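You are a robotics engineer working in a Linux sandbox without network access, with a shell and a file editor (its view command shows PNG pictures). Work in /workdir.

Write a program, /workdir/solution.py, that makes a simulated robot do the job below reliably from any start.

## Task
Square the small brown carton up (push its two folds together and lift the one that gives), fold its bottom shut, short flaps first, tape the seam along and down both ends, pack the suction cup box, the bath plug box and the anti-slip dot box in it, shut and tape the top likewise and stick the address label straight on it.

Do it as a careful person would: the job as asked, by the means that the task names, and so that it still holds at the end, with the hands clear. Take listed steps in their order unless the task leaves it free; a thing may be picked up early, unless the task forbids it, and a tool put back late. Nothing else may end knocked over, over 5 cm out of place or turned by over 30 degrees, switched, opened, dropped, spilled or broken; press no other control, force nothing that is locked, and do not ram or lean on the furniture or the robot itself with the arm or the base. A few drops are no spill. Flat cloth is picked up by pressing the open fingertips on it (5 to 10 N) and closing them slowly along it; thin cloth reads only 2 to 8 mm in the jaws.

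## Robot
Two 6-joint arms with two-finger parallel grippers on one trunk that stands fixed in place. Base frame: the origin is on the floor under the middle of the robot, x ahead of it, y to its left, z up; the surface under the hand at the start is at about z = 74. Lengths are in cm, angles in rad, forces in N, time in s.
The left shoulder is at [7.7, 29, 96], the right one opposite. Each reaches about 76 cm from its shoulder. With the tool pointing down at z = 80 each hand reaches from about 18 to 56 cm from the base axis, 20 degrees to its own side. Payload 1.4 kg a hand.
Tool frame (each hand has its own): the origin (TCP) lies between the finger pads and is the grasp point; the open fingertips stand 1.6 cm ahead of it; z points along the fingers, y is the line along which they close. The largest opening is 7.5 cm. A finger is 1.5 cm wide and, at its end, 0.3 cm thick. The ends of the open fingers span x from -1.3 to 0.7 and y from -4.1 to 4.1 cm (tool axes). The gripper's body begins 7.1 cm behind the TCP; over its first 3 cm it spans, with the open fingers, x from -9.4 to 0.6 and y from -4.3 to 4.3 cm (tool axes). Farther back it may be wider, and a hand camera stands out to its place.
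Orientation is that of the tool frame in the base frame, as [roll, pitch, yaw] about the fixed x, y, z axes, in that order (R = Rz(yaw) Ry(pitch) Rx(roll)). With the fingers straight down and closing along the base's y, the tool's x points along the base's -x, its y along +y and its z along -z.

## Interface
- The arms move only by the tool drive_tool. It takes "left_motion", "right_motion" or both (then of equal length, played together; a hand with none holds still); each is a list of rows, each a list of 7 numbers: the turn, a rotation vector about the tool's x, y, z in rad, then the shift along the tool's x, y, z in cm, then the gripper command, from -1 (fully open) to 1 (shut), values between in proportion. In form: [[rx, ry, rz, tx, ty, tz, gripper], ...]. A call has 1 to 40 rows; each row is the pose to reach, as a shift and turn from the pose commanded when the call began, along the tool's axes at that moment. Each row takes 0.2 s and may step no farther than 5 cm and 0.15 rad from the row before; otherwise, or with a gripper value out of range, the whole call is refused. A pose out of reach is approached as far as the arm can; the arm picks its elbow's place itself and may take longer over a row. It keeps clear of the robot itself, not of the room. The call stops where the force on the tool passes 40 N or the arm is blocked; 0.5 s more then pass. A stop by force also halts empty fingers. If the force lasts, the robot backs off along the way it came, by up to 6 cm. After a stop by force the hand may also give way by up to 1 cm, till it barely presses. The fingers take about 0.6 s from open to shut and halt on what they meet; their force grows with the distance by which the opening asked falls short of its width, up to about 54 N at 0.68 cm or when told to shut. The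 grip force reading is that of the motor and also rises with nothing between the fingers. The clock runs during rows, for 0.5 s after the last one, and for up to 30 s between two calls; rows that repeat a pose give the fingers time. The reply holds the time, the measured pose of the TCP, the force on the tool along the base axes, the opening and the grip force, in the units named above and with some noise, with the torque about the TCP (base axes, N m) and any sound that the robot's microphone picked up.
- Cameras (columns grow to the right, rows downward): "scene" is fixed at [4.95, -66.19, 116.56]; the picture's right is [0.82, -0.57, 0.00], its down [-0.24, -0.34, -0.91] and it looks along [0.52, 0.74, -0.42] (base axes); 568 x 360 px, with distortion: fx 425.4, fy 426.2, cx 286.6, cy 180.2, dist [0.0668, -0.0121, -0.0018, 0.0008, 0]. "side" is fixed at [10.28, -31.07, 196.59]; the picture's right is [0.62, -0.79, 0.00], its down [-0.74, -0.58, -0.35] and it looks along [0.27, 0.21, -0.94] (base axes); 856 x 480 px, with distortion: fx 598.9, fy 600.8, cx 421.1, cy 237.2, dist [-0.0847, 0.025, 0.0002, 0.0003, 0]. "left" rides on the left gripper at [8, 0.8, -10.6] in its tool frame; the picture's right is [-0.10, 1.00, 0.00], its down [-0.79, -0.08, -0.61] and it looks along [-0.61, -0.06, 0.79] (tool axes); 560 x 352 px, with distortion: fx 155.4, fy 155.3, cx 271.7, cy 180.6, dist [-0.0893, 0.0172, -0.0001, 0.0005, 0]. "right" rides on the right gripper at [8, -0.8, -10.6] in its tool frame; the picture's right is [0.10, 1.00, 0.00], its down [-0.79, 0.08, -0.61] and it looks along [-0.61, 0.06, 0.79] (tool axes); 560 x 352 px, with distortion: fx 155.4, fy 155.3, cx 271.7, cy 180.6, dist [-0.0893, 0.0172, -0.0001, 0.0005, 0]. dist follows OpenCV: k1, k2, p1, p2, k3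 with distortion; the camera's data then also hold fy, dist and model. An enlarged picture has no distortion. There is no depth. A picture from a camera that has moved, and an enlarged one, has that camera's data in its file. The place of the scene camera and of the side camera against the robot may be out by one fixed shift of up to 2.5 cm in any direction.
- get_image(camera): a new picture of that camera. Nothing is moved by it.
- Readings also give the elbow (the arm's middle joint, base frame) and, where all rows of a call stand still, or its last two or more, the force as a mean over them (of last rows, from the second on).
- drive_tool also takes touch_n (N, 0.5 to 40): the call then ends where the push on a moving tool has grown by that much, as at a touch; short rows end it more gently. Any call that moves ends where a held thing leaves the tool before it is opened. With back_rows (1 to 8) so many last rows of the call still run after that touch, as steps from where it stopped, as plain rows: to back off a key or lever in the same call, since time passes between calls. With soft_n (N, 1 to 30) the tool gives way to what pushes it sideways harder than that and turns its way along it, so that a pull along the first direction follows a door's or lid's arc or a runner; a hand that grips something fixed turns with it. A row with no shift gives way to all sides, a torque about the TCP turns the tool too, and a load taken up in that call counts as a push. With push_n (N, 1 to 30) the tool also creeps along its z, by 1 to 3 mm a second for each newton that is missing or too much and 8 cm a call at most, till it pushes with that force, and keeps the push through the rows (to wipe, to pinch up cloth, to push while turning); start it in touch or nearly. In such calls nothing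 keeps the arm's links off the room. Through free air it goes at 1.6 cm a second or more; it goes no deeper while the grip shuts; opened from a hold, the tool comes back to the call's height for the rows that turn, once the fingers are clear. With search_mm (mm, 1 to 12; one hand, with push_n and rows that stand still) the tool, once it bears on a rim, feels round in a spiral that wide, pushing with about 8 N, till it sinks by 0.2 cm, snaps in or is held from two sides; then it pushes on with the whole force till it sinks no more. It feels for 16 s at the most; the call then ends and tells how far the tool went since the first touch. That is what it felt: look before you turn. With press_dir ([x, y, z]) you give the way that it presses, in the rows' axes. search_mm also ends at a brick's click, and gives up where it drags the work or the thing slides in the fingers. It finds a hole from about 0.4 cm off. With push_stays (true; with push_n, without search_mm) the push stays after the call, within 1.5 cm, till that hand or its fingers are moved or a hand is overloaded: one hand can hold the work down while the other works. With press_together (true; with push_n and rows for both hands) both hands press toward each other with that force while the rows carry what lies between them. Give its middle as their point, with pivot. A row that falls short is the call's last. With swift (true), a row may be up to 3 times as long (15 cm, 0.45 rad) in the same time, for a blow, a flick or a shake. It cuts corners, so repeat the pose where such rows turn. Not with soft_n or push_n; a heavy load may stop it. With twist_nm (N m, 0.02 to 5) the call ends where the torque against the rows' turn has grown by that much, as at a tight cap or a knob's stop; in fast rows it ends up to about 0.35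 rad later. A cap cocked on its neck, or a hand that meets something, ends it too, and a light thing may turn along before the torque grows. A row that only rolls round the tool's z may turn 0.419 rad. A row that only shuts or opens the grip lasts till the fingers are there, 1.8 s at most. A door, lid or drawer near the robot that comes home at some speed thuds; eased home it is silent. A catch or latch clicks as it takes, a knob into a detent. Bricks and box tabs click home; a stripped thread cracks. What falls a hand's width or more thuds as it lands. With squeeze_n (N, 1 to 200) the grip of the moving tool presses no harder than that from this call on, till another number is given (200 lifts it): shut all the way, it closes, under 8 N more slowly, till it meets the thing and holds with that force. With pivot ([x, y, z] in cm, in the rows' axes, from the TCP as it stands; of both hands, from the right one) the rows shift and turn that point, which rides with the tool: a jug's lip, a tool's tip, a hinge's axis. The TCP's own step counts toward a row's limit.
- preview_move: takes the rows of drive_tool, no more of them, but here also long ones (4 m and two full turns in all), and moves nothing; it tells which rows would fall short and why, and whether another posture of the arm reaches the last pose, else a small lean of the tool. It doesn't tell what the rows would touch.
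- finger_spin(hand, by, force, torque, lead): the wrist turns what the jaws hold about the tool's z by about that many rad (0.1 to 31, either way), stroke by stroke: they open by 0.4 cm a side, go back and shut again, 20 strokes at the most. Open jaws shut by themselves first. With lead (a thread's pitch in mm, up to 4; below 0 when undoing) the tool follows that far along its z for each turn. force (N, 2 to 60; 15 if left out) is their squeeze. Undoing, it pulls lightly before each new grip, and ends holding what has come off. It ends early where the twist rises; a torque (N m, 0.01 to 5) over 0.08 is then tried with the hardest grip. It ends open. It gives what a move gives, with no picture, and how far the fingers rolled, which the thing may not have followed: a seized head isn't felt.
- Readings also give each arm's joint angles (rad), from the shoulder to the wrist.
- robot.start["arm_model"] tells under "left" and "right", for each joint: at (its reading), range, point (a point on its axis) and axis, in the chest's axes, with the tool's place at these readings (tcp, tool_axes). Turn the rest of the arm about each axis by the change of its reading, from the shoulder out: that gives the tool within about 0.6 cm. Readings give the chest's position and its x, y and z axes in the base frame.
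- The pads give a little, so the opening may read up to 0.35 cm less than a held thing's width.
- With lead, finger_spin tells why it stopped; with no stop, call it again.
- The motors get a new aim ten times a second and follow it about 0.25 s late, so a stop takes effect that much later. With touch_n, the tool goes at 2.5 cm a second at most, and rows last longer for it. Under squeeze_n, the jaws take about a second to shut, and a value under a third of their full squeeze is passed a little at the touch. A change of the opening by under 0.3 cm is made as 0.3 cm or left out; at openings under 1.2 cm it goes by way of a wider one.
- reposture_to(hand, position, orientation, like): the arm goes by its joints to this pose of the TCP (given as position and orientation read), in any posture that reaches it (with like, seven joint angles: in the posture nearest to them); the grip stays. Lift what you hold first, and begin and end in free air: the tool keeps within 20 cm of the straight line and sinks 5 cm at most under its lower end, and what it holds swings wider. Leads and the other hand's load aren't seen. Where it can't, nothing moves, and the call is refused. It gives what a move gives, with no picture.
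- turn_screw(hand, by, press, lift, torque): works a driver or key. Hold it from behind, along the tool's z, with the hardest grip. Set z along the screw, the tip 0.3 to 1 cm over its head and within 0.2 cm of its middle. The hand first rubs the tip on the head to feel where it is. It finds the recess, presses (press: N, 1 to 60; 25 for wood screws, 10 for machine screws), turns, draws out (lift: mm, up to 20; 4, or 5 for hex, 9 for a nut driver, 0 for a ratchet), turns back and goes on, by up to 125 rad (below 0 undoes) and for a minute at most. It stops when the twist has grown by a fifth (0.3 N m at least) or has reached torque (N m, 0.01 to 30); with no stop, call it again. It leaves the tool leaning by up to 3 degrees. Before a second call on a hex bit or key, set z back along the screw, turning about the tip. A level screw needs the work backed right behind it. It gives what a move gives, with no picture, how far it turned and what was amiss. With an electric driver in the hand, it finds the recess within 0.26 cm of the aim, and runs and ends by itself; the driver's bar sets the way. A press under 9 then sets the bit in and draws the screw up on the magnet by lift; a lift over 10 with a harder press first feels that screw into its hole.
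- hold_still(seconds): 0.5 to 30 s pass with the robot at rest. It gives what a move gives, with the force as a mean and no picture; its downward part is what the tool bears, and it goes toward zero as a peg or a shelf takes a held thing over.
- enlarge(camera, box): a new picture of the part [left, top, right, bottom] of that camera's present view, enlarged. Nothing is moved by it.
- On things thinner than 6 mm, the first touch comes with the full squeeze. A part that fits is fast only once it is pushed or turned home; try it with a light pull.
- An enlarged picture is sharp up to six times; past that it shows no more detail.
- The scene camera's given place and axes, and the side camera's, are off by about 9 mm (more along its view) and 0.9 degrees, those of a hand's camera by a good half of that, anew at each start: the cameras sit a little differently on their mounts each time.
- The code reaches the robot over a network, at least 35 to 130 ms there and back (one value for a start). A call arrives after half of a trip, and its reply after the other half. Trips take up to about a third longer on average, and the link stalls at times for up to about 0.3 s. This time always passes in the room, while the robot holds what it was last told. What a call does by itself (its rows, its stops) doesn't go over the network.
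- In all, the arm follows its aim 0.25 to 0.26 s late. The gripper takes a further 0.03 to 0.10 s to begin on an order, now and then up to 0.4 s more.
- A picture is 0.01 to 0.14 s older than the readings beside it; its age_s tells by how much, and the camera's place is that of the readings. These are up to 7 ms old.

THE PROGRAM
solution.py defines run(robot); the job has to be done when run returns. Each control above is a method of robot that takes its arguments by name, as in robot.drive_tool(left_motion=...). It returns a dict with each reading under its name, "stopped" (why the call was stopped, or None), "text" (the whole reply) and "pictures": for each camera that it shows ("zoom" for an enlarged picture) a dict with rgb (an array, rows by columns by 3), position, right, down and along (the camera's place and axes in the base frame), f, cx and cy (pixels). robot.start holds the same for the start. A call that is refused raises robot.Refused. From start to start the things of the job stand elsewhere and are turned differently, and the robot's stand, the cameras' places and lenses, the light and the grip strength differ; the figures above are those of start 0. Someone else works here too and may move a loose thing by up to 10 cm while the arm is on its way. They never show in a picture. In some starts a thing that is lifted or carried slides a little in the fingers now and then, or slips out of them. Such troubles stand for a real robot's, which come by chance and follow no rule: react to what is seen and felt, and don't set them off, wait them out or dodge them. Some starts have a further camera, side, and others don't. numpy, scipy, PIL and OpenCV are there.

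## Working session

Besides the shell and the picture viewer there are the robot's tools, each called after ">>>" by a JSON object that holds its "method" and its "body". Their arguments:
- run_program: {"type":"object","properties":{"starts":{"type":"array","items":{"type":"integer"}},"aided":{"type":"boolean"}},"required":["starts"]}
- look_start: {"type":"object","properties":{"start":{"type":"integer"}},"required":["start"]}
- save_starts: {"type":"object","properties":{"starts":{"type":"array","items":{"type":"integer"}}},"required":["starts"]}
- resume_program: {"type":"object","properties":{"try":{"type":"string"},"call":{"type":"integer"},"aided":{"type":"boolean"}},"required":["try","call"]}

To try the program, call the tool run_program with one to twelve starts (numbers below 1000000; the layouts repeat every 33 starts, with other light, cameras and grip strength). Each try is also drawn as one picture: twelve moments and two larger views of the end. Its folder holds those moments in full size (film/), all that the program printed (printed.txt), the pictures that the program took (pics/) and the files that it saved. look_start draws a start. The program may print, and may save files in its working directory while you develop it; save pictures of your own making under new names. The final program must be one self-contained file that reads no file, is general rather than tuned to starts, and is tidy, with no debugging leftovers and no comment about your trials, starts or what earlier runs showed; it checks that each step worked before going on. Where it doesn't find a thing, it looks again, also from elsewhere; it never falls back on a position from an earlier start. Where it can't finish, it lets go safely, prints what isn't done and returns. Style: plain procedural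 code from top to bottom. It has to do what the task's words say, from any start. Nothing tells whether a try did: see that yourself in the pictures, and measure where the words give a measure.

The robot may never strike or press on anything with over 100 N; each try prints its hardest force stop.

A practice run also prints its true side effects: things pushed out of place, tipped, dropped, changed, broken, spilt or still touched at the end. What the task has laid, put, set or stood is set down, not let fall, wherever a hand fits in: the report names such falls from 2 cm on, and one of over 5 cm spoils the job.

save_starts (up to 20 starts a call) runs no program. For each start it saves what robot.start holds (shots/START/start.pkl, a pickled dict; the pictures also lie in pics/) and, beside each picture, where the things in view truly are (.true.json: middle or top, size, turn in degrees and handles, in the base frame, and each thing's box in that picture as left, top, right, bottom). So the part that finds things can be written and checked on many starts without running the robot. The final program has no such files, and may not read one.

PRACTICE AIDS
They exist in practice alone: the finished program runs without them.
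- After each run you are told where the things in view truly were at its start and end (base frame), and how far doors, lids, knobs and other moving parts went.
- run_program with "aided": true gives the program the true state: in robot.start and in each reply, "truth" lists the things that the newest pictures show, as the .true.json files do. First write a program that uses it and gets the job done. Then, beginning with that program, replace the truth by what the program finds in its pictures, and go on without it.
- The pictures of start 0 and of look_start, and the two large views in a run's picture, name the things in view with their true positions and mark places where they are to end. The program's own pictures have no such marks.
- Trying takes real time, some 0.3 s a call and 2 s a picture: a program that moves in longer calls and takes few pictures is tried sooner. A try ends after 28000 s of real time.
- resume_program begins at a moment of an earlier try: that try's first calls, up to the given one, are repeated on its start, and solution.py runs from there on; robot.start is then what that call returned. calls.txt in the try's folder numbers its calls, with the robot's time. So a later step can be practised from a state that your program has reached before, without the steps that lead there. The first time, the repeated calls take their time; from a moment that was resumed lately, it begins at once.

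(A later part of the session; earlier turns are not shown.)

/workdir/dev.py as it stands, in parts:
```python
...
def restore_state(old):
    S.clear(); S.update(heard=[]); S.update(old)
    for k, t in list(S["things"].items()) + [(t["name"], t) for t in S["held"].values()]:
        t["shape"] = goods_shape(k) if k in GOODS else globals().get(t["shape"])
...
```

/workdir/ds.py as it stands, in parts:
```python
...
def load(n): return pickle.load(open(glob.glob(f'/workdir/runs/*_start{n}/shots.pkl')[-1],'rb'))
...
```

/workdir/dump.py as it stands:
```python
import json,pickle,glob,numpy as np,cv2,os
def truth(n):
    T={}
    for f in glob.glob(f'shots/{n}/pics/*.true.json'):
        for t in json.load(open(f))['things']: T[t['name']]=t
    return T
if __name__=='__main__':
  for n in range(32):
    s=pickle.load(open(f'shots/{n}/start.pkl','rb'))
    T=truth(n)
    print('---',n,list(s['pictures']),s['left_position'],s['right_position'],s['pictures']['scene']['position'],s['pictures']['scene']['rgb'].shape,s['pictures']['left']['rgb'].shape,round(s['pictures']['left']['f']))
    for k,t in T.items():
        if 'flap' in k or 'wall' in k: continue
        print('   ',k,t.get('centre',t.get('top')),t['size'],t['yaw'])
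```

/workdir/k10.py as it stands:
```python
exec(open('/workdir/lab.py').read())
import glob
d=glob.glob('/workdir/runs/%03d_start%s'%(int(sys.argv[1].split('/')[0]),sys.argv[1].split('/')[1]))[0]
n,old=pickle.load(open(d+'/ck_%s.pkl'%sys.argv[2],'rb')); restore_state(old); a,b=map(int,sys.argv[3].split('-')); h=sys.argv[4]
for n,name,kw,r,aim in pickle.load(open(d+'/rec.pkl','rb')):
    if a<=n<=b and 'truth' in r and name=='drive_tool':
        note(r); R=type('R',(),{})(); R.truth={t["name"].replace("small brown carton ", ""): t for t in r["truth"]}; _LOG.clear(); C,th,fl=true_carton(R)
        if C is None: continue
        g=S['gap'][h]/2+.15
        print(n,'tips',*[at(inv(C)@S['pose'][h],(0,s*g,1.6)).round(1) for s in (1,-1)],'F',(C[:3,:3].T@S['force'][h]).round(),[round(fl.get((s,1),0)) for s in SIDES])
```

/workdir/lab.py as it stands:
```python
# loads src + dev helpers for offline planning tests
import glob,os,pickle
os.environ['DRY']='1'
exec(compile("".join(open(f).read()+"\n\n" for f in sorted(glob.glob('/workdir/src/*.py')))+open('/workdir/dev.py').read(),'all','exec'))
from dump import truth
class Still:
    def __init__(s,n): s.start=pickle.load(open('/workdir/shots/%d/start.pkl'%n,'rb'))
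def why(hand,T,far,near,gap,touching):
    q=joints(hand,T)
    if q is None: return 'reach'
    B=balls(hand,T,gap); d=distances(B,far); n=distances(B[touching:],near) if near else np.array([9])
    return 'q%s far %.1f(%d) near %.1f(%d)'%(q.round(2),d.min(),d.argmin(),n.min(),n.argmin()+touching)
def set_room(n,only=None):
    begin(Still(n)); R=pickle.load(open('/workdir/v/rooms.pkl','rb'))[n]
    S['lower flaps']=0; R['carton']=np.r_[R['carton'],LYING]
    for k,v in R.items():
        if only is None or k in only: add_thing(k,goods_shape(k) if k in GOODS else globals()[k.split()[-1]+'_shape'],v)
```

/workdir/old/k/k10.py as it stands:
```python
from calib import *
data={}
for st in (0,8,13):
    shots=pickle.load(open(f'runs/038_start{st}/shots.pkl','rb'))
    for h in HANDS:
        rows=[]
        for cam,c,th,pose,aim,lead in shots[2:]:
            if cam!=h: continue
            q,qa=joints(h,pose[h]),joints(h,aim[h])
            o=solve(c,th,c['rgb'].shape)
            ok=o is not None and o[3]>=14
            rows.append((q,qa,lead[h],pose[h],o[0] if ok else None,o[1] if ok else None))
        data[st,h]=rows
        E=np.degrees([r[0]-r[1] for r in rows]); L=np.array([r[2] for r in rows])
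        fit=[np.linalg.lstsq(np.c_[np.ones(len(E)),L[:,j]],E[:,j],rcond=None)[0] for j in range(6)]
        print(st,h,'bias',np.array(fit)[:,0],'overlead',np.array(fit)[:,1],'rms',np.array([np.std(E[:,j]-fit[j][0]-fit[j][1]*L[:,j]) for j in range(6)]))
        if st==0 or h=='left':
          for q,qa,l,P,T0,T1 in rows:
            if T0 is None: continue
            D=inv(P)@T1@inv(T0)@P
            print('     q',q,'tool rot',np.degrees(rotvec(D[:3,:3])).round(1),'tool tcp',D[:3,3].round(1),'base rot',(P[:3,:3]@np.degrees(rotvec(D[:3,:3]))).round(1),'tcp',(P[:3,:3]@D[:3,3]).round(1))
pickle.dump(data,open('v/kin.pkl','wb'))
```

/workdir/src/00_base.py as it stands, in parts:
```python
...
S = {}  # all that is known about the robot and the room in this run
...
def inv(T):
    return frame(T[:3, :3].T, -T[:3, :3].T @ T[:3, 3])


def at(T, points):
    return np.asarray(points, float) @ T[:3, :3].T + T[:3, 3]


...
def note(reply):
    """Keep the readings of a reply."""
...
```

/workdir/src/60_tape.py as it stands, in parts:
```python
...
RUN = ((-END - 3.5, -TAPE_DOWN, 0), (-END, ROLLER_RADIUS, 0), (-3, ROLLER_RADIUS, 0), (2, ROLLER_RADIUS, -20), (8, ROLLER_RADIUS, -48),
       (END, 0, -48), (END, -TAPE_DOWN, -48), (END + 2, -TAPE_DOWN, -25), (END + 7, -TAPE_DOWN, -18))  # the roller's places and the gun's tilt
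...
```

```bash
cd /workdir && awk '/==== 2 /,0' runs/070_start146/log.txt | cut -c1-170 | grep -v "flap [1-9][05]:" | head -120; grep -h -A1 "pinched wall" runs/070_*/log.txt | grep -o " g[0-9.]*" | tr -d '\n'
```

```text
! ==== 2 fold the short bottom flaps t156 ck s2 call 72
! places 20 [42. -8. 46.] 4.0 [ 42. -10.  40.] 4.0
! pinch 4.8 right [0, -3.5, -30, -1] 35 [ 42. -10.  52.]
#79 t180 pinched R p[ 32.1 -16.9  94. ] e[0.7 0.4 1.2] a4.6 F[ 0  0 -1] g0.4
#80 t188 set R p[ 49.8  -6.2 100. ] e[0.1 0.  2.3] a3.2 F[2 4 9] g0.3
   wall 84 |   3   1  -0  -0 | [41.9 -9.9 86.6] yaw 52 tip 0
#86 see carton [41.9 -9.9] [52. 84.  3.  0. -1.  1. -0.] err [0.2 0.3] [ 0  1 -1 -1 -1  1] s88 n315 d0.09 [82, 24]
#91 see carton [42.  -9.9] [52. 83.  2.  1. -1. -1. -0.] err [0.2 0.3] [ 0  0  0  0 -1 -1] s92 n343 d0.08 [86, 23]
! short 1.18 (-3.5, -1, 12, 0, 0) (-3.5, -1, 12, 20, 0)
  flap 110: -2 -2 112 107 lag [-0.6 -0.4] F [2.  4.2] [-1.   1.1]
  flap 130: -2 -2 126 126 lag [-0.  -0.5] F [2.  3.3] [-1.  1.]
   #106 drive_tool stopped in row 8 (right hand): the held thing left the tool; the commanded pose is now the measured one
   #107 drive_tool stopped in row 1 (right hand): the held thing left the tool; the commanded pose is now the measured one
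  pinched wall 82 |  -1  -2 166 163 | [41.4 -9.3 86.6] yaw 54 tip 0
#109 t233  L p[30.5 -5.2 87.9] e[-0.1  0.2  0.4] a0.5 F[-2  0  5] g1.6 R p[ 48.2 -19.2  88.2] e[ 0.2 -0.2  0.4] a1.1 F[2 0 4] g1.6
#115 see carton [41.6 -8.4] [48. 91.  6. -4. 99. 89. -0.] err [0.5 0.8] [ -4   4   7  -3  -9 -18] s60 n253 d0.14 [55, 49, 45, 51]
! ==== 3 fold the long bottom flaps t236 ck s3 call 115
#115 see carton [41.6 -8.4] [ 49.  91.   6.  -6. 106.  87.  -0.] err [0.5 0.8] [ -3   4   8  -5  -2 -21] s62 n252 d0.14
! long 1.30 (1, 50, -30) (-1, 50, 0)
#121 see carton [41.2 -8.7] [ 52.  88.   1.  -3. 108.  83.  -0.] err [0.2 0.4] [  0   0   2  -1   0 -25] s78 n316 d0.09
  flap 22: 12 15 104 104 lag [0.7 0.1] F [8.9 7.2] [-0.2 -0.6]
  flap 48: 14 58 104 103 lag [-0.  -0.6] F [9.9 5.7] [-1.  -1.7]
  flap 72: 5 84 104 102 lag [-0.8 -1.1] F [6.6 2.8] [-1.  -1.7]
  flap 84: 5 82 104 102 lag [-0.5 -0.1] F [5.6 2.6] [-0.6 -1.2]
  flap 94: 5 91 104 102 lag [-0.4 -0.1] F [4.9 2.3] [-0.6 -1.2]
  flap 96: 5 91 104 102 lag [-0.3  0. ] F [4.4 2.4] [-0.5 -1.2]
  pressed wall 87 |   5  91 104 102 | [40.7 -9.9 86.6] yaw 50 tip 0
#136 see carton [ 39.6 -10.4] [ 52.  88.   6.  51. 102.  82.  -0.] err [0.2 0.4] [  0   0   1  -1   0 -19] s80 n291 d0.08 [63, 58, 74]
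!! FAILED fold the long bottom flaps the long flaps do not stay half shut
#144 see carton [ 39.5 -10.5] [ 52.  88.   6.  52. 101.  74.  -0.] err [0.1 0.3] [  0   1   1   0  -1 -28] s92 n300 d0.07 [86, 72, 75, 76, 78, 86, 63, 72, 70, 36]
#144 see carton [ 39.5 -10.5] [ 52.  88.   6.  52. 101.  71.  -0.] err [0.1 0.3] [  0   1   1   0  -1 -31] s92 n300 d0.07
! long 1.30 (1, 50, -30) (-1, 50, 0)
#150 see carton [ 39.6 -10.5] [ 52.  88.   6.  52. 102.  71.  -0.] err [0.2 0.3] [  0   0   1   0   0 -31] s87 n319 d0.07
  flap 22: 15 91 100 100 lag [ 0.3 -0.2] F [9.1 7.3] [-0.2 -0.6]
  flap 48: 22 91 100 100 lag [ 0.5 -0.2] F [11.3  6.6] [-0.3 -0.7]
  flap 72: 8 91 100 99 lag [-0.6 -0.2] F [10.7  5.7] [-0.5 -0.9]
  flap 84: 8 91 100 99 lag [-0.6 -0.3] F [9.5 5. ] [-0.5 -1. ]
  flap 94: 8 91 100 99 lag [-0.5 -0.3] F [8.4 4.3] [-0.5 -1. ]
  flap 96: 8 91 100 99 lag [-0.4 -0.3] F [7.7 3.8] [-0.5 -1. ]
  pressed wall 87 |   8  91 100  99 | LOW  -2  10  -0   ? [ 39.1 -11.5  86.6] yaw 51 tip 0
#165 see carton [ 38.4 -11.3] [51. 90.  9. 53. 99. 71. -0.] err [0.1 0.4] [  0   1   2  -1  -1 -27] s77 n296 d0.09 [61, 53, 71]
!! FAILED fold the long bottom flaps the long flaps do not stay half shut
#173 see carton [ 38.3 -11.4] [51. 90.  9. 53. 99. 70. -0.] err [0.1 0.3] [  0   1   1   0  -1 -27] s90 n306 d0.07 [84, 75, 77, 77, 80, 84, 65, 75, 69, 34]
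#173 see carton [ 38.3 -11.4] [51. 90.  9. 53. 99. 70. -0.] err [0.1 0.3] [  0   1   1   0  -1 -27] s90 n306 d0.07
! long 1.37 (1, 50, -20) (-1, 50, 10)
#179 see carton [ 38.4 -11.4] [51. 90.  9. 52. 99. 70. -0.] err [0.1 0.3] [  0   0   1  -1   0 -28] s95 n293 d0.08
  flap 22: 20 90 100 98 lag [ 0.2 -0.1] F [8.4 7.2] [ 0.1 -0.2]
  flap 48: 52 90 100 98 lag [-0.3 -0.2] F [7.8 6.4] [ 0.  -0.2]
  flap 72: 77 90 100 98 lag [-0.5 -0.2] F [5.7 5.7] [ 0.  -0.2]
  flap 84: 85 90 100 98 lag [-0.1 -0.2] F [5.5 5.3] [ 0.  -0.2]
  flap 94: 90 90 100 98 lag [ 0.1 -0.2] F [5.8 5. ] [ 0.  -0.2]
  flap 96: 90 90 100 98 lag [ 0.3 -0.1] F [6.3 4.8] [ 0.  -0.2]
  pressed wall 87 |  90  90 100  98 | [ 38.4 -11.6  86.6] yaw 54 tip 0
#194 see carton [ 38.2 -11.4] [54. 88. 53. 53. 99. 69. -0.] err [0.2 0.3] [  0   0   2   0   0 -28] s88 n272 d0.08 [82, 68, 66]
! ==== 4 tape the bottom t395 ck s4 call 194
#194 see carton [ 38.2 -11.4] [54. 88. 54. 53. 99. 69. -0.] err [0.2 0.3] [  0   0   2   0   0 -28] s88 n271 d0.08
! shift gun right spare 1.8 bonus -0.2 [ 56. -57.  -2.] [ 54 -57  20]
#202 t413 gripped R p[ 47.1 -59.8  76.5] e[0.1 0.  0.1] a0.3 F[-2  1  1] g2.2
   #204 drive_tool stopped in row 1 (right hand): the held thing left the tool; the commanded pose is now the measured one
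!! FAILED tape the bottom the gun slipped from the fingers
#213 see carton [ 38.1 -11.4] [54. 87. 53. 54. 99. 71. -0.] err [0.1 0.3] [  0   0   2   1   0 -27] s89 n287 d0.08 [83, 50, 52, 52, 54, 58, 73, 82, 72, 35]
#213 see carton [ 38.1 -11.4] [54. 87. 53. 54. 99. 72. -0.] err [0.1 0.3] [  0   0   2   1   0 -26] s89 n287 d0.08
#213 see gun [ 55.4 -57.4] [-2.] s71 n160 d0.12
! shift gun right spare 1.8 bonus -0.2 [ 55. -57.  -2.] [ 54 -57  20]
#221 t457 gripped R p[ 46.7 -60.1  76.4] e[ 0.  -0.1  0.3] a0.4 F[0 1 2] g2.2
#236 t478 gripped R p[ 46.9 -62.2  76.4] e[-0.2  0.   0. ] a0.3 F[-2  1  3] g2.2
! straddle (8, 30, 1) 1.20
#241 see carton [ 38.1 -11.5] [54. 88. 51. 54. 99. 73. -0.] err [0.1 0.2] [  0   0  -1   1  -1 -24] s90 n176 d0.09
  straddle at [8.32 0.12 0.07]
#246 see carton [ 38.  -11.5] [54. 87. 92. 91. 99. 80. -0.] err [0.1 0.2] [  0   0   2   1   0 -18] s86 n147 d0.09 [76, 66, 68]
#250 see in hand [-0.   0.5] [ 0.   0.4 -0.   0.1] s19 n84 d2.84 ck ready0 call 250
#251 roll [-13.5  -5.    0.    0.    0. ] -> [-13.2   0.2  -5.1] 1 gun [ 0.3  0.3 -1.9] box [0.2 0.2]
#252 roll [-12.5  -4.9   0.    7.    0. ] -> [-12.1   0.1  -4.5] 0 gun [-0.2  0.5 -1.7] box [0.6 0.3]
   #253 drive_tool heard: rip
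#253 roll [-12.5  -1.5   0.    3.    0. ] -> [-12.2   0.4  -1.4] 1 gun [-0.   0.3 -1.9] box [0.7 0.3]
#254 roll [-12.5  -0.3   0.    2.5   0. ] -> [-12.2   0.3  -0.3] 1 gun [ 0.   0.3 -1.9] box [0.7 0.3]
#255 roll [-12.5  -0.3   0.    2.5   1. ] -> [-12.2   0.1   0. ] 0 gun [-0.1  0.3 -1.9] box [0.7 0.3]
#256 roll [-12.5  -0.3   0.    2.5   2. ] -> [-12.2  -0.2   0.6] 0 gun [ 0.   0.2 -2. ] box [0.7 0.3]
#257 roll [-12.5  -0.3   0.    2.5   3. ] -> [-12.2  -0.4   0.9] 0 gun [ 0.   0.2 -1.9] box [0.7 0.3]
#258 roll [-12.5  -0.3   0.    2.5   4. ] -> [-12.2  -0.4   1.3] -0 gun [-0.1  0.3 -1.9] box [0.7 0.3]
#259 roll [-12.5  -0.3   0.    2.5   5. ] -> [-12.3  -0.6   1.9] -1 gun [ 0.   0.2 -2. ] box [0.7 0.3]
#260 roll [-12.5  -0.3   0.    2.5   6. ] -> [-12.   -1.    2.5] -1 gun [ 0.   0.1 -1.8] box [0.7 0.3]
   #261 drive_tool heard: snap, rip, rip
#261 roll [-3.   1.2  0.   2.  -7. ] -> [-9.4  0.8  0.3] -9 gun [-0.6  0.6 -1.7] box [2.7 0.2]
   #262 drive_tool heard: rip
#262 roll [-16.   0.   0.   0.   0.] -> [-16.   -0.    0.3] -0 gun [ 0.4 -0.1 -2.2] box [1.1 0.4]
#263 roll [-16.   6.   0.   0.   0.] -> [-15.9   0.1   6.3] -0 gun [ 0.4 -0.1 -2.2] box [1.1 0.4]
   #264 drive_tool heard: snap
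#264 roll [-16.  10.   0.   0.   0.] -> [-15.8   0.2  10.3] -0 gun [ 0.4 -0.1 -2.1] box [1.  0.4]
!! FAILED tape the bottom the roller does not get over the edge
#277 see carton [ 38.  -11.2] [53. 88. 90. 87. 91. 91. -0.] err [0.1 0.3] [ 0  1 -1 -4 -9 -6] s93 n241 d0.08 [77, 51, 52, 53, 54, 56, 65, 76, 85, 34]
#285 t579 gripped R p[ 47.6 -62.1  76.3] e[ 0.  -0.1  0.1] a0.3 F[0 2 2] g2.2
! straddle (8, 30, 1) 1.20
   #287 drive_tool stopped in row 1 (right hand): the held thing left the tool; the commanded pose is now the measured one
!! FAILED tape the bottom the gun slipped from the fingers
#296 see carton [ 38.  -11.2] [53. 88. 90. 88. 90. 90. -0.] err [0.1 0.3] [ 0  1  0 -3 -9 -7] s91 n243 d0.08 [84, 51, 52, 53, 53, 55, 68, 76, 84, 42]
#296 see gun [ 53.7 -56.4] [23.] s71 n153 d0.13
#305 t627 gripped R p[ 47.9 -62.5  76.1] e[-0.8  0.6 -1.3] a2.6 F[-3  2  1] g2.2
! straddle (8, 30, 1) 1.20
  straddle at [ 9.79  0.46 -0.05]
#315 see carton [ 38.4 -11.1] [52. 87. 89. 92. 89. 91. -0.] err [0.1 0.2] [  0  -1  -1   1 -10  -7] s87 n142 d0.10 [76, 64, 62]
#319 see in hand [-0.   0.5] [ 0.   0.2  0.  -0.1] s14 n77 d3.18 ck ready0 call 319
#320 roll [-13.5  -5.    0.    0.    0. ] -> [-13.    0.1  -5.8] 3 gun [ 0.3  0.6 -2.2] box [0.3 0.3]
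#321 roll [-12.5  -4.2   0.    7.    0. ] -> [-11.8  -0.2  -4.5] 3 gun [-0.2  0.7 -2.1] box [0.8 0.2]
#322 roll [-12.5  -1.5   0.    3.    0. ] -> [-11.9   0.2  -2.2] 3 gun [ 0.1  0.6 -2.2] box [1.1 0.3]
#323 roll [-16.   0.   0.   0.   0.] -> [-15.7   0.1  -0.6] 2 gun [ 0.4  0.1 -2.1] box [0.8 0.3]
#324 roll [-16.   6.   0.   0.   0.] -> [-15.9  -0.1   5.4] 2 gun [ 0.4  0.1 -2. ] box [0.8 0.3]
#325 roll [-16.  10.   0.   0.   0.] -> [-16.2  -0.2   9.4] 2 gun [ 0.4  0.2 -2. ] box [0.8 0.3]
#326 roll [-16.  14.   0.   0.   0.] -> [-16.5  -0.4  13.4] 2 gun [ 0.9  0.6 -2. ] box [0.8 0.4]
!! FAILED tape the bottom the tape does not catch
#339 see carton [ 38.8 -10.9] [51. 88. 90. 87. 91. 91. -0.] err [0.  0.3] [ 0  1  0 -3 -9 -6] s92 n228 d0.08 [74, 50, 52, 52, 53, 54, 64, 73, 84, 37]
LEFT ['tape the bottom']
real time 1452 s, calls 339, sim 688 s
 g1.7 g1.6 g2.5 g3.0 g2.6 g3.2 g2.6 g3.2 g2.6 g3.1 g1.6 g1.6 g1.6 g1.6 g2.6 g2.9 g1.7 g1.6 g2.5 g3.0 g1.6 g1.6 g1.6 g1.6 g2.5 g3.9 g1.6 g1.6 g2.5 g3.9 g1.5 g1.7 g2.4 g3.1
```

```bash
cd /workdir && export OMP_NUM_THREADS=1; cat src/60_tape.py; python k10.py 70/146 s3 121-128 left; python k10.py 70/146 s3 150-156 left
```

```text
# ---------------------------------------------------------------- taping
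# The gun's foot: origin under the middle of the roll as it lies, x toward the nose, z along the roll's axis.

ROLLER, ROLLER_RADIUS = vec(10.55, -5.86, 2.9), 1.15
TAPE_DOWN = 5.0  # the tape goes so far down the ends
END = LONG / 2 + CARD + ROLLER_RADIUS
RUN = ((-END - 3.5, -TAPE_DOWN, 0), (-END, ROLLER_RADIUS, 0), (-3, ROLLER_RADIUS, 0), (2, ROLLER_RADIUS, -20), (8, ROLLER_RADIUS, -48),
       (END, 0, -48), (END, -TAPE_DOWN, -48), (END + 2, -TAPE_DOWN, -25), (END + 7, -TAPE_DOWN, -18))  # the roller's places and the gun's tilt
CENTRE_OF_WEIGHT, GUN_WEIGHT, HANDLE_WIDE = vec(-1.5, -1, 2.9), 4.5, 2.1
GUN_BALLS = np.array([(10.4, -5.6, z, 1.3) for z in (-1.4, 1.4)] + [(8, -4.3, z, 1.6) for z in (-1.2, 1.2)] + [(5.5, -3, 0, 2.7)]
                     + [(3.4 * cos(a), 3.4 * sin(a), z, 2.1) for a in range(0, 360, 45) for z in (-0.8, 0.8)]
                     + [(x, -2.8, 0, 1.8) for x in (-8, -11, -14, -17)]) + (0, 0, 2.9, 0)


def gun_shape(numbers):
    G = on_table(numbers, 2.9)
    roll = ring(shifted(G, UP * 0.12), 3.7, 5.35, 4.7, "tape") + ring(shifted(G, UP * 2.5), 0, 3.7, 0.1, "steel blue")
    handle = block(G @ frame(None, (-12.37, -2.7, 0)), (12.85, 1.85, 3), "steel blue")
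    return roll + [handle, (*handle[:2], ""), block(G, (10, 10, 5.8)), block(G @ frame(None, (7, -3.8, 0)), (9.5, 6.5, 5.8))]


def gun_grip(way, lean, x=-8.0):
    """Tool pose on the gun's handle; the hand's camera is over the roll (way 1) or away from it (way -1)."""
    return tool((x, -2.8, 2.4), (sin(lean), 0, -cos(lean)), (way, 0, 0))


WORKING_GRIP = gun_grip(1, 10)
GUN_LOAD = outline("gun", inv(WORKING_GRIP))


def shift_gun(robot, places):
    keys = [key for key in product((1, -1), range(-20, 71, 10), (-8.5, -11, -14, -17)) if handle_room(gun_grip(*key)) > 0.3]
    shift(robot, "gun", [("right", gun_grip(way, lean, x), (x + 8.5) / 2 - abs(lean - 15) / 60) for way, lean, x in keys], places)


def handle_room(grip):
    """How far the open fingers of a grip stay from the gun's roll."""
    fingers = FINGER_BALLS.copy()
    fingers[:, 1] = (fingers[:, 1] + 3) * FINGER_SIDES
    points = at(grip, fingers[:, :3])
    return (np.maximum(np.linalg.norm(points[:, :2], axis=1) - 5.4, points[:, 2] - 5.5) - fingers[:, 3]).min()


def gun_fits(place, far):
    """How far the lying gun stays from other things and within the table's edges."""
    return min(distances(outline("gun", on_table(place)), far).min(), over_table(place) - 6)


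def fetch_gun(robot):
    """Take the gun in the grip for taping; if it lies wrong for that, turn it on the table first."""
    look(robot, "gun")
    far, beside_it, lying = room("gun"), room("gun", "table"), numbers_of("gun")
    if grip_room("right", "gun", lying, WORKING_GRIP, far) < 0.4:
        places = []
        for place in map(np.array, product(range(12, 64, 3), range(-66, 0, 3), range(-90, 151, 10))):
            from_carton = np.hypot(*(numbers_of("carton")[:2] - place[:2]))
            if from_carton > 22 and over_table(place) > 7 and grip_room("right", "gun", place, WORKING_GRIP, far) > 0.7 and gun_fits(place, beside_it) > 1.2:
                way = np.linalg.norm(vec(*(place - lying)[:2], wrap(place[2] - lying[2]) / 5))
                places.append((place, min(gun_fits(place, beside_it), 3.0) / 2 + min(from_carton, 32) / 6 - way / 20))
        shift_gun(robot, places)
    take(robot, "right", "gun", WORKING_GRIP)


def return_gun(robot):
    """Lay the gun back where it was at first."""
    look(robot, "gun")
    far, home = room("gun", "table"), S["gun's place"]
    for _ in range(3):
        off = numbers_of("gun") - home
        if np.hypot(*off[:2]) < 2.5 and abs(wrap(off[2])) < 14:
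            return
        offs = [vec(*off) for off in product((0, -1, 1), (0, -1, 1), (0, -8, 8))]
        shift_gun(robot, [(home + off, min(2.0, gun_fits(home + off, far)) - np.linalg.norm(off / vec(1, 1, 8)) / 3) for off in offs])
    raise Failed("the gun is not back in its place")


def seam_frame(C):
    """Origin in the middle of the shut flaps, x along the seam to the left, z up."""
    along = C[:3, 1] * np.sign(C[1, 1])
    return frame(turn(UP, yaw_of(along)), at(C, (0, 0, (HIGH + CARD) / 2)))


def rolling(B, along, height, tilt):
    """The gun with its roller's axis at a place in the seam's frame; tilt 0 has the nose down, more has it forward."""
    x, y = vec(sin(tilt), 0, -cos(tilt)), vec(-cos(tilt), 0, -sin(tilt))
    R = np.column_stack([x, y, cross(x, y)])
    return B @ frame(R, vec(along, 0, height) - R @ ROLLER)


def straddle(B, hold, height):
    along, lean, sign = hold
    return B @ tool((along, 0, height), (-sin(lean), 0, -cos(lean)), (sign, 0, 0), TIP)


def plan_straddle(B, near):
    """The worth and the hold of the best way for the left hand to keep both flaps shut while the tape is begun."""
    far, options = fixtures("gun"), [(-9.0, None)]
    gun = balls("right", rolling(B, 0, ROLLER_RADIUS, 0) @ WORKING_GRIP, 2.2, GUN_LOAD)
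    for hold in product((6, 8), range(0, 51, 10), (1, -1)):
        spare = min(margin("left", straddle(B, hold, 7), far, near, 7.5), margin("left", straddle(B, hold, 0), far, None, 5))
        if spare > 0:
            options.append((min(spare, 1.5, between(gun, balls("left", straddle(B, hold, 0), 5)) / 2) - hold[1] / 100, hold))
    return max(options)


def taping_room(C, theta):
    """The room to spare for both hands while a seam is taped."""
    B, far, near = seam_frame(C), fixtures("gun"), packed(carton_blocks(C, theta, [90] * 4))
    spare = min(margin("right", rolling(B, *key) @ WORKING_GRIP, far, None, 2.2, load=GUN_LOAD) for key in RUN)
    return spare if spare < 0 else min(spare, plan_straddle(B, near)[0], plan_beside(B, near)[0])


def beside(B, hold, height):
    """The left hand's two fingertips on the far flap, clear of the gun's lane."""
    along, out, sign, splay, lean = hold
    return B @ tool((along, -out, height), (-sin(lean), sin(splay) * cos(lean), -cos(splay) * cos(lean)), (0, sign, 0), TIP)


def plan_beside(B, near):
    """The room to spare and the hold beside the lane that keeps farthest from the gun's run and the room."""
    far, options = fixtures("gun"), []
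    right = np.vstack([balls("right", rolling(B, *key) @ WORKING_GRIP, 2.2, GUN_LOAD) for key in RUN[2:]])
    for hold in [(along, out, sign, splay, lean) for along in (0, 3, 6) for out in (5, 6) for sign in (1, -1) for splay in (15, 30, 45) for lean in (0, 15, 30, 45)]:
        T = beside(B, hold, 0)
        spare = margin("left", T, far, near, 0.0)
        if spare > 0.3:
            spare = min(spare + 0.5, margin("left", beside(B, hold, 4), far, near, 0.0) + 0.5, between(right, balls("left", T, 0.0)), 2.0)
            options.append((spare - hold[1] / 3 - (hold[3] + hold[4]) / 100, spare, hold))
    return max(options, default=(0, -9, None))[1:]


def hold_flaps(robot):
    """Press both long flaps shut with the left hand; gives its hold."""
    B = seam_frame(carton()[0])
    hold = plan_straddle(B, packed(carton_blocks(*carton(), [90] * 4)))[1]
    log("! straddle", hold, float(taping_room(*carton())))  #DEV
    if hold is None:
        raise Failed("the seam is out of reach")
    travel(robot, "left", straddle(B, hold, 7), OPEN)
    confirm(robot, "carton")
    B, sprung = seam_frame(carton()[0]), numbers_of("carton").copy()
    move(robot, "left", straddle(B, hold, 4), bearing("left", straddle(B, hold, 2.5), -UP * 8), cm=1)
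    aside = B[:3, 1] * at(inv(B) @ S["pose"]["left"], TIP)[1]
    drive(robot, {"left": line(S["aim"]["left"], bearing("left", straddle(B, hold, 0), -UP * 15 - 2 * aside), least=8)}, {"left": gap_command(4.8)})
    log("  straddle at", at(inv(B) @ S["pose"]["left"], TIP))  #DEV
    numbers_of("carton")[LONG_FLAPS] = 90
    look(robot, "carton", [carton_but(FLAPS.start + side, 45) for side in (FAR, NEAR)], free=())
    if numbers_of("carton")[LONG_FLAPS].min() < 70:
        move(robot, "left", straddle(B, hold, 1), straddle(B, hold, 8))
        numbers_of("carton")[:] = sprung
        raise Failed("the long flaps do not shut")
    return hold


def run_gun(robot, hold):
    """Run the gun up the right end, along the seam and down the left end, while the left hand holds the carton.

    Tells by the sounds whether the tape came off in one piece."""
    r, B = ROLLER_RADIUS, seam_frame(carton()[0])
    S["B"] = B  #DEV
    second_hold = plan_beside(B, packed(carton_blocks(*carton(), [90] * 4)))[1]
    if second_hold is None:
        raise Failed("the seam is out of reach")

    def roll(*keys, cm=1.0):
        """Take the roller through places along and above the seam, each with a tilt and the forces there; gives where it has got to."""
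        move(robot, "right", *[carrying("right", rolling(B, *key[:3]), B[:3, 0] * key[3] + UP * key[4], ROLLER) for key in keys], cm=cm, rad=0.08)
        gun_state(robot, keys[-1])  #DEV
        return at(inv(B) @ S["pose"]["right"] @ inv(grip_of("right")), ROLLER)

    def tear_off(along, tilt):
        S["heard"].clear()
        for height in (6, 10, 14):
            roll((along, height, tilt, 0, 0), cm=2)
            if "snap" in S["heard"]:
                break

    def give_up(reason):
        roll((-END - 3.5, 0, 0, 0, 0))
        tear_off(-END - 3.5, 0)
        move(robot, "left", straddle(B, hold, 1), straddle(B, hold, 8))
        numbers_of("carton")[LONG_FLAPS] = 55
        raise Failed(reason)

    travel(robot, "right", carrying("right", rolling(B, *RUN[0])))
    see_grip(robot, "right")
    checkpoint(robot, "ready%d" % S["lower flaps"])  #DEV
    sag = np.clip(-TAPE_DOWN - roll((-END - 1, -TAPE_DOWN, 0, 0, 0))[2], -1, 1)
    S["heard"].clear()
    roll((-END, sag - TAPE_DOWN, 0, 7, 0))
    S["heard"] = [sound for sound in S["heard"] if sound == "rip"]
    on_wall = roll((-END, -3, 0, 6, 1), (-END, -1.5, 0, 3, 0))[0]
    if "rip" not in S["heard"]:
        give_up("the tape does not catch")
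    for pull in range(16):
        along, _, height = roll((-END, -0.3, 0, 2.5, pull))
        if height > 0.6 * r and along > on_wall + 0.55 or height > 1.8 * r:
            break
    if roll((r + 0.7 - END, r, 0, 1 + pull / 2, -3), (3 - END, r, 0, 2, -7), (-3, r, 0, 2, -7))[0] < -8:
        give_up("the roller does not get over the edge")
    snap(robot, "top", at(B, (-8, 0, -3)), 14)  #DEV
    move(robot, "left", straddle(B, hold, 1), straddle(B, hold, 7))
    travel(robot, "left", beside(B, second_hold, 4), SHUT)
    move(robot, "left", beside(B, second_hold, 0), bearing("left", beside(B, second_hold, 0), -UP * 12), cm=1)
    roll((2, r, -20, 0, -7), (8, r, -48, 0, -7))
    roll((END - 2, r, -48, 0, -6), (END - 1, r, -48, 0, -4))
    for pull in range(12):
        if roll((END - 0.5, r, -48, pull, -4))[2] < 0.4:
            break
    move(robot, "left", bearing("left", beside(B, second_hold, 0), -UP * 15 + B[:3, 0] * 3))
    roll((END + 0.3, -0.8, -48, 0, 0), (END, -1.2, -48, -2, 0), (END, -2, -48, -6, -1), cm=0.7)
    for pull in range(0, 12, 2):
        if roll((END, -TAPE_DOWN, -48, -6, -pull), cm=0.7)[2] < 0.3 - TAPE_DOWN:
            break
    snap(robot, "down", at(B, (8, 0, 0)), 25)  #DEV
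    whole = "rip" in S["heard"] and "snap" not in S["heard"]
    roll((END + 0.5, -TAPE_DOWN, -48, 0, 0))
    roll(*[(END + 0.8 + (tilt + 48) / 22, -TAPE_DOWN, tilt, 0, 0) for tilt in (-38, -28, -18)], (*RUN[-1], 0, 0))
    tear_off(END + 7, -10)
    move(robot, "left", beside(B, second_hold, 0), beside(B, second_hold, 4))
    return whole


def tape_seam(robot):
    whole = run_gun(robot, hold_flaps(robot))
    set_down(robot, "right", S["held"]["right"]["numbers"])
    look(robot, "carton", [carton_but(LONG_FLAPS, angles) for angles in ((55, 55), (90, 55), (55, 90))])
    lane = at(seam_frame(carton()[0]), [(x, y, 0.2) for x in range(-10, 11) for y in (-0.8, 0.8)])
    if not whole or numbers_of("carton")[LONG_FLAPS].min() < 75 or max(shows(robot, "tape", lane), default=1) < 0.5:
        raise Failed("the tape does not hold the seam")
122 tips [12.9 -0.1  4.8] [ 7.9 -0.2 10.7] F [ 4. -4.  0.] [5, 7, 104, 104]
123 tips [12.1 -0.   4.7] [ 7.  -0.1 10.6] F [ 7. -2.  2.] [12, 15, 104, 104]
124 tips [12.1 -0.1  3.5] [ 6.8 -0.4  9.3] F [10. -3.  5.] [17, 34, 104, 104]
125 tips [12.8 -0.1  1.9] [ 7.4 -0.5  7.5] F [9. 0. 5.] [14, 58, 104, 103]
126 tips [13.4  0.1  0.2] [ 7.9 -0.6  5.7] F [10.  3.  6.] [7, 66, 104, 103]
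127 tips [13.5 -0.  -0.4] [ 8.  -0.7  5.1] F [8. 4. 6.] [5, 84, 104, 102]
128 tips [13.4 -0.2 -0.5] [ 8.  -0.8  5. ] F [11.  4. 10.] [5, 82, 104, 102]
151 tips [12.2  0.   4.9] [ 7.  -0.1 10.8] F [3. 1. 0.] [13, 83, 100, 100]
152 tips [11.8 -0.1  4.1] [ 6.9 -0.2 10.1] F [ 7. -1.  1.] [15, 91, 100, 100]
153 tips [11.8 -0.4  3.4] [ 6.6 -0.6  9.2] F [10. -4.  3.] [20, 91, 100, 100]
154 tips [12.4 -0.7  2. ] [ 7.  -1.1  7.6] F [12.  0.  8.] [22, 91, 100, 100]
155 tips [12.9 -0.9  0.9] [ 7.5 -1.4  6.4] F [14.  1. 10.] [17, 91, 100, 100]
156 tips [13.4 -0.9 -0.3] [ 7.9 -1.5  5.1] F [11.  1. 11.] [8, 91, 100, 99]
```

```bash
cd /workdir && export OMP_NUM_THREADS=1; cat > k15.py <<'EOF'
# true place of a held thing in the hand's frame: RUN/START CK a-b hand name
exec(open('/workdir/lab.py').read())
d='/workdir/runs/%03d_start%s'%(int(sys.argv[1].split('/')[0]),sys.argv[1].split('/')[1])
n,old=pickle.load(open(d+'/ck_%s.pkl'%sys.argv[2],'rb')); restore_state(old); a,b=map(int,sys.argv[3].split('-')); h=sys.argv[4]; last=None
for n,name,kw,r,aim in pickle.load(open(d+'/rec.pkl','rb')):
    if a<=n<=b and 'truth' in r and name=='drive_tool':
        note(r)
        for t in r['truth']:
            if sys.argv[5] in t['name']:
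                p=at(inv(S['pose'][h]),t['centre'])
                if np.abs(p).max()<12 and (last is None or np.abs(p-last).max()>.3): print(n,'t%.0f'%r['time'],p.round(1),'g',S['gap'][h],'gf',r[h+'_grip_force'],'z',t['centre'][2],'hand z %.1f'%S['pose'][h][2,3]); last=p
EOF
python k15.py 70/146 s4 200-340 right gun; python k15.py 70/148 s6 250-300 right suction;  python k15.py 70/148 s6 250-300 left suction; python k15.py 70/149 s8 350-450 left anti; python k15.py 70/149 s8 350-450 right anti; grep -E "held thing left|FAILED|recover|thud" runs/070_start14[89]/log.txt | cut -c1-150
```

```text
200 t410 [-4.4  1.5  5.9] g 6.12 gf 0.0 z 76.9 hand z 79.8
201 t411 [-4.5  1.6  2. ] g 6.12 gf 0.1 z 76.9 hand z 76.4
203 t415 [-1.5  1.4  5.5] g 2.2 gf 0.2 z 76.9 hand z 80.8
204 t416 [0.3 2.2 6. ] g 0.0 gf 34.5 z 76.9 hand z 82.1
214 t451 [-4.4  1.3  6.9] g 6.08 gf 0.0 z 76.9 hand z 80.7
218 t453 [-4.2  1.4  5.9] g 6.08 gf 0.0 z 76.9 hand z 79.9
219 t454 [-4.1  1.6  2.2] g 6.08 gf 0.1 z 76.9 hand z 76.7
220 t455 [-4.5  1.7  2.1] g 6.08 gf 0.2 z 76.9 hand z 76.5
222 t458 [-4.2  1.5  2.6] g 2.17 gf 51.0 z 80.4 hand z 80.5
223 t460 [-4.1  2.   2.2] g 2.17 gf 50.6 z 80.8 hand z 80.6
224 t462 [-4.4  2.1  1.9] g 2.17 gf 50.7 z 77.0 hand z 76.5
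226 t464 [-4.5  1.7  6.5] g 6.08 gf 0.2 z 76.9 hand z 80.3
230 t473 [ 4.1 -2.1  5.7] g 6.08 gf 0.2 z 76.9 hand z 81.8
234 t475 [ 4.3 -1.5  4.4] g 6.08 gf 0.1 z 76.9 hand z 80.5
235 t476 [ 4.4 -1.7  0.5] g 6.08 gf 0.1 z 76.9 hand z 76.6
237 t480 [ 4.3 -1.9  0.8] g 2.17 gf 51.3 z 80.3 hand z 80.3
247 t499 [ 6.4 -1.8  0.4] g 2.17 gf 50.8 z 99.5 hand z 105.8
252 t502 [ 6.3 -2.3  0.1] g 2.17 gf 51.6 z 99.8 hand z 106.0
260 t510 [ 6.4 -2.   0.4] g 2.17 gf 51.5 z 106.8 hand z 113.2
261 t514 [ 6.5 -2.4  0.1] g 2.2 gf 51.4 z 105.2 hand z 111.1
262 t517 [ 6.7 -1.7  0.7] g 2.2 gf 50.6 z 104.2 hand z 110.9
266 t525 [ 6.8 -1.2  0.8] g 2.17 gf 51.5 z 137.0 hand z 142.1
267 t532 [ 5.  -2.   0.7] g 2.17 gf 50.7 z 80.5 hand z 80.4
268 t534 [ 5.2 -2.   0.4] g 2.17 gf 50.5 z 77.0 hand z 76.5
270 t536 [ 5.2 -1.6  5. ] g 6.08 gf 0.1 z 76.9 hand z 81.0
278 t572 [ 4.2 -1.9  5.7] g 6.08 gf 0.0 z 76.9 hand z 81.8
282 t574 [ 3.9 -1.9  4.7] g 6.08 gf 0.0 z 76.9 hand z 80.9
283 t576 [ 4.1 -1.7  0.5] g 6.08 gf 0.0 z 76.9 hand z 76.6
285 t579 [ 4.5 -2.   0.2] g 2.17 gf 51.0 z 76.9 hand z 76.3
286 t580 [ 3.8 -2.1  2.4] g 2.51 gf 5.7 z 78.8 hand z 80.4
287 t581 [ 1.9 -1.9  5.6] g 0.0 gf 39.5 z 76.9 hand z 81.9
297 t620 [ 5.  -0.8  4. ] g 6.12 gf 0.1 z 76.9 hand z 80.0
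301 t622 [ 4.9 -0.6  2.7] g 6.12 gf 0.0 z 76.9 hand z 78.8
302 t623 [ 5.1 -0.8 -0.7] g 6.08 gf 0.1 z 76.9 hand z 75.4
304 t624 [ 4.3 -1.8 -0.1] g 6.12 gf 0.0 z 76.9 hand z 76.1
305 t627 [ 4.1 -2.2 -0.2] g 2.2 gf 51.2 z 77.0 hand z 76.1
306 t628 [ 4.2 -2.1  0.4] g 2.17 gf 51.2 z 78.6 hand z 78.2
316 t646 [ 6.7 -1.9 -0.1] g 2.17 gf 50.7 z 97.5 hand z 104.1
321 t650 [ 6.5 -2.3 -0.3] g 2.2 gf 50.8 z 99.2 hand z 105.7
323 t654 [ 6.5 -1.8  0.2] g 2.17 gf 51.2 z 103.1 hand z 109.6
326 t658 [ 6.5 -1.2 -0.2] g 2.17 gf 51.3 z 117.2 hand z 123.6
328 t663 [ 6.6 -1.3  0.4] g 2.17 gf 51.4 z 138.7 hand z 144.0
329 t670 [ 4.6 -2.2  0.9] g 2.17 gf 50.5 z 78.8 hand z 78.9
330 t672 [ 5.  -2.2  0. ] g 2.17 gf 50.6 z 76.9 hand z 75.9
331 t673 [ 5.6 -1.8 -0.6] g 6.08 gf 0.4 z 76.9 hand z 75.3
332 t674 [ 5.7 -1.   3.5] g 6.08 gf 0.1 z 76.9 hand z 79.4
285 t580 [-1.5  0.5  5.1] g 7.45 gf 0.0 z 75.8 hand z 81.1
290 t582 [-1.4  0.2  4. ] g 7.45 gf 0.1 z 75.8 hand z 80.0
291 t583 [-1.2  0.1  0.1] g 7.45 gf 0.1 z 75.8 hand z 76.1
292 t584 [-0.7 -0.1  0.7] g 7.45 gf 0.1 z 75.8 hand z 76.6
293 t584 [-0.5 -0.4  1.4] g 7.45 gf 0.0 z 75.8 hand z 77.2
296 t595 [-0.3  0.   1.2] g 5.1 gf 9.3 z 94.0 hand z 95.2
250 t499 [ 0.5 -0.3  1.6] g 7.51 gf 0.0 z 75.8 hand z 77.5
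251 t499 [ 0.1 -0.2  1.2] g 7.51 gf 0.1 z 75.8 hand z 77.0
252 t500 [ 0.5 -0.4  1.6] g 7.51 gf 0.1 z 75.8 hand z 77.4
253 t504 [ 0.5 -0.1  1.5] g 5.08 gf 12.4 z 75.8 hand z 77.4
265 t552 [ 0.3 -0.   7. ] g 7.51 gf 0.1 z 75.8 hand z 82.8
270 t553 [ 0.4 -0.1  5.7] g 7.51 gf 0.0 z 75.8 hand z 81.5
271 t554 [ 0.3 -0.1  1.8] g 7.51 gf 0.1 z 75.8 hand z 77.6
272 t555 [0.1 0.  1.3] g 7.51 gf 0.0 z 75.8 hand z 77.1
273 t556 [ 0.4 -0.1  1.7] g 7.51 gf 0.1 z 75.8 hand z 77.5
279 t570 [ 0.4 -0.5  6.8] g 7.48 gf 0.0 z 75.8 hand z 82.6
361 t670 [-0.2  0.6  6.1] g 7.51 gf 0.0 z 75.3 hand z 81.4
366 t672 [-0.4  0.6  5. ] g 7.51 gf 0.1 z 75.3 hand z 80.3
367 t673 [-0.3  0.4  1. ] g 7.51 gf 0.0 z 75.3 hand z 76.3
368 t674 [0.1 0.2 1.2] g 7.51 gf 0.0 z 75.3 hand z 76.5
370 t681 [0.3 0.3 5.4] g 1.22 gf 0.0 z 75.3 hand z 80.7
379 t709 [-0.2  0.3  6.1] g 7.51 gf 0.1 z 75.3 hand z 81.4
384 t711 [-0.3  0.3  5.1] g 7.51 gf 0.1 z 75.3 hand z 80.4
385 t712 [-0.2  0.3  1.1] g 7.51 gf 0.0 z 75.3 hand z 76.4
391 t726 [-0.3  0.4  0.8] g 7.51 gf 0.1 z 75.3 hand z 76.1
392 t727 [0.2 0.4 6. ] g 7.51 gf 0.0 z 75.3 hand z 81.3
439 t792 [-6.9 -5.4 10.9] g 7.51 gf 0.1 z 76.0 hand z 86.8
440 t793 [-7.1 -5.4  9.6] g 7.51 gf 0.0 z 76.0 hand z 85.4
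441 t794 [-7.1 -6.   7.5] g 7.51 gf 0.0 z 76.0 hand z 83.4
442 t795 [-7.2 -7.2  5.5] g 7.51 gf 0.1 z 76.0 hand z 81.6
443 t797 [-6.8 -6.   6.2] g 3.18 gf 3.1 z 76.0 hand z 82.0
400 t741 [-4.8  0.1  6. ] g 7.51 gf 0.2 z 75.3 hand z 81.8
405 t743 [-4.7  0.   4.6] g 7.51 gf 0.1 z 75.3 hand z 80.5
406 t744 [-4.6  0.3  0.5] g 7.51 gf 0.0 z 75.3 hand z 76.4
410 t758 [-4.6 -0.1 -0. ] g 4.44 gf 12.9 z 95.1 hand z 95.6
415 t764 [-4.1  0.3  0. ] g 4.44 gf 12.9 z 78.4 hand z 78.9
420 t769 [-4.2  0.3  1.2] g 5.33 gf 0.1 z 76.0 hand z 77.8
421 t770 [-4.8  1.7  5.1] g 5.33 gf 0.1 z 76.0 hand z 81.9
runs/070_start148/log.txt:   #89 drive_tool stopped in row 8 (left hand): the held thing left the tool; the commanded pose is now the measured one
runs/070_start148/log.txt:   #90 drive_tool stopped in row 1 (right hand): the held thing left the tool; the commanded pose is now the measured one
runs/070_start148/log.txt:   #234 drive_tool stopped in row 4 (left hand): the held thing left the tool; the commanded pose is now the measured one
runs/070_start148/log.txt:!! FAILED pack the suction cup box the suction cup box slipped from the fingers
runs/070_start148/log.txt:   #255 drive_tool heard: thud | stopped in row 35 (left hand): the held thing left the tool; the commanded pose is now the 
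runs/070_start148/log.txt:!! FAILED pack the suction cup box the suction cup box slipped from the fingers
runs/070_start148/log.txt:   #380 drive_tool heard: thud
runs/070_start148/log.txt:!! FAILED pack the anti-slip dot box the carton is not to be seen
runs/070_start148/log.txt:!! FAILED fold the long top flaps the long flaps do not stay half shut
runs/070_start148/log.txt:!! FAILED fold the long top flaps the long flaps do not stay half shut
runs/070_start148/log.txt:!! FAILED fold the long top flaps the long flaps do not stay half shut
runs/070_start148/log.txt:!! FAILED fold the long top flaps the long flaps do not stay half shut
runs/070_start149/log.txt:   #370 drive_tool stopped in row 3 (left hand): the held thing left the tool; the commanded pose is now the measured one
runs/070_start149/log.txt:!! FAILED pack the anti-slip dot box the anti-slip dot box slipped from the fingers
runs/070_start149/log.txt:   #371 drive_tool stopped in row 1 (left hand): the held thing left the tool; the commanded pose is now the measured one
runs/070_start149/log.txt:!! recover the anti-slip dot box slipped from the fingers
runs/070_start149/log.txt:   #467 drive_tool stopped in row 9 (right hand): the held thing left the tool; the commanded pose is now the measured one
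runs/070_start149/log.txt:!! FAILED tape the top the tape does not hold the seam
runs/070_start149/log.txt:!! FAILED tape the top the tape does not hold the seam
```

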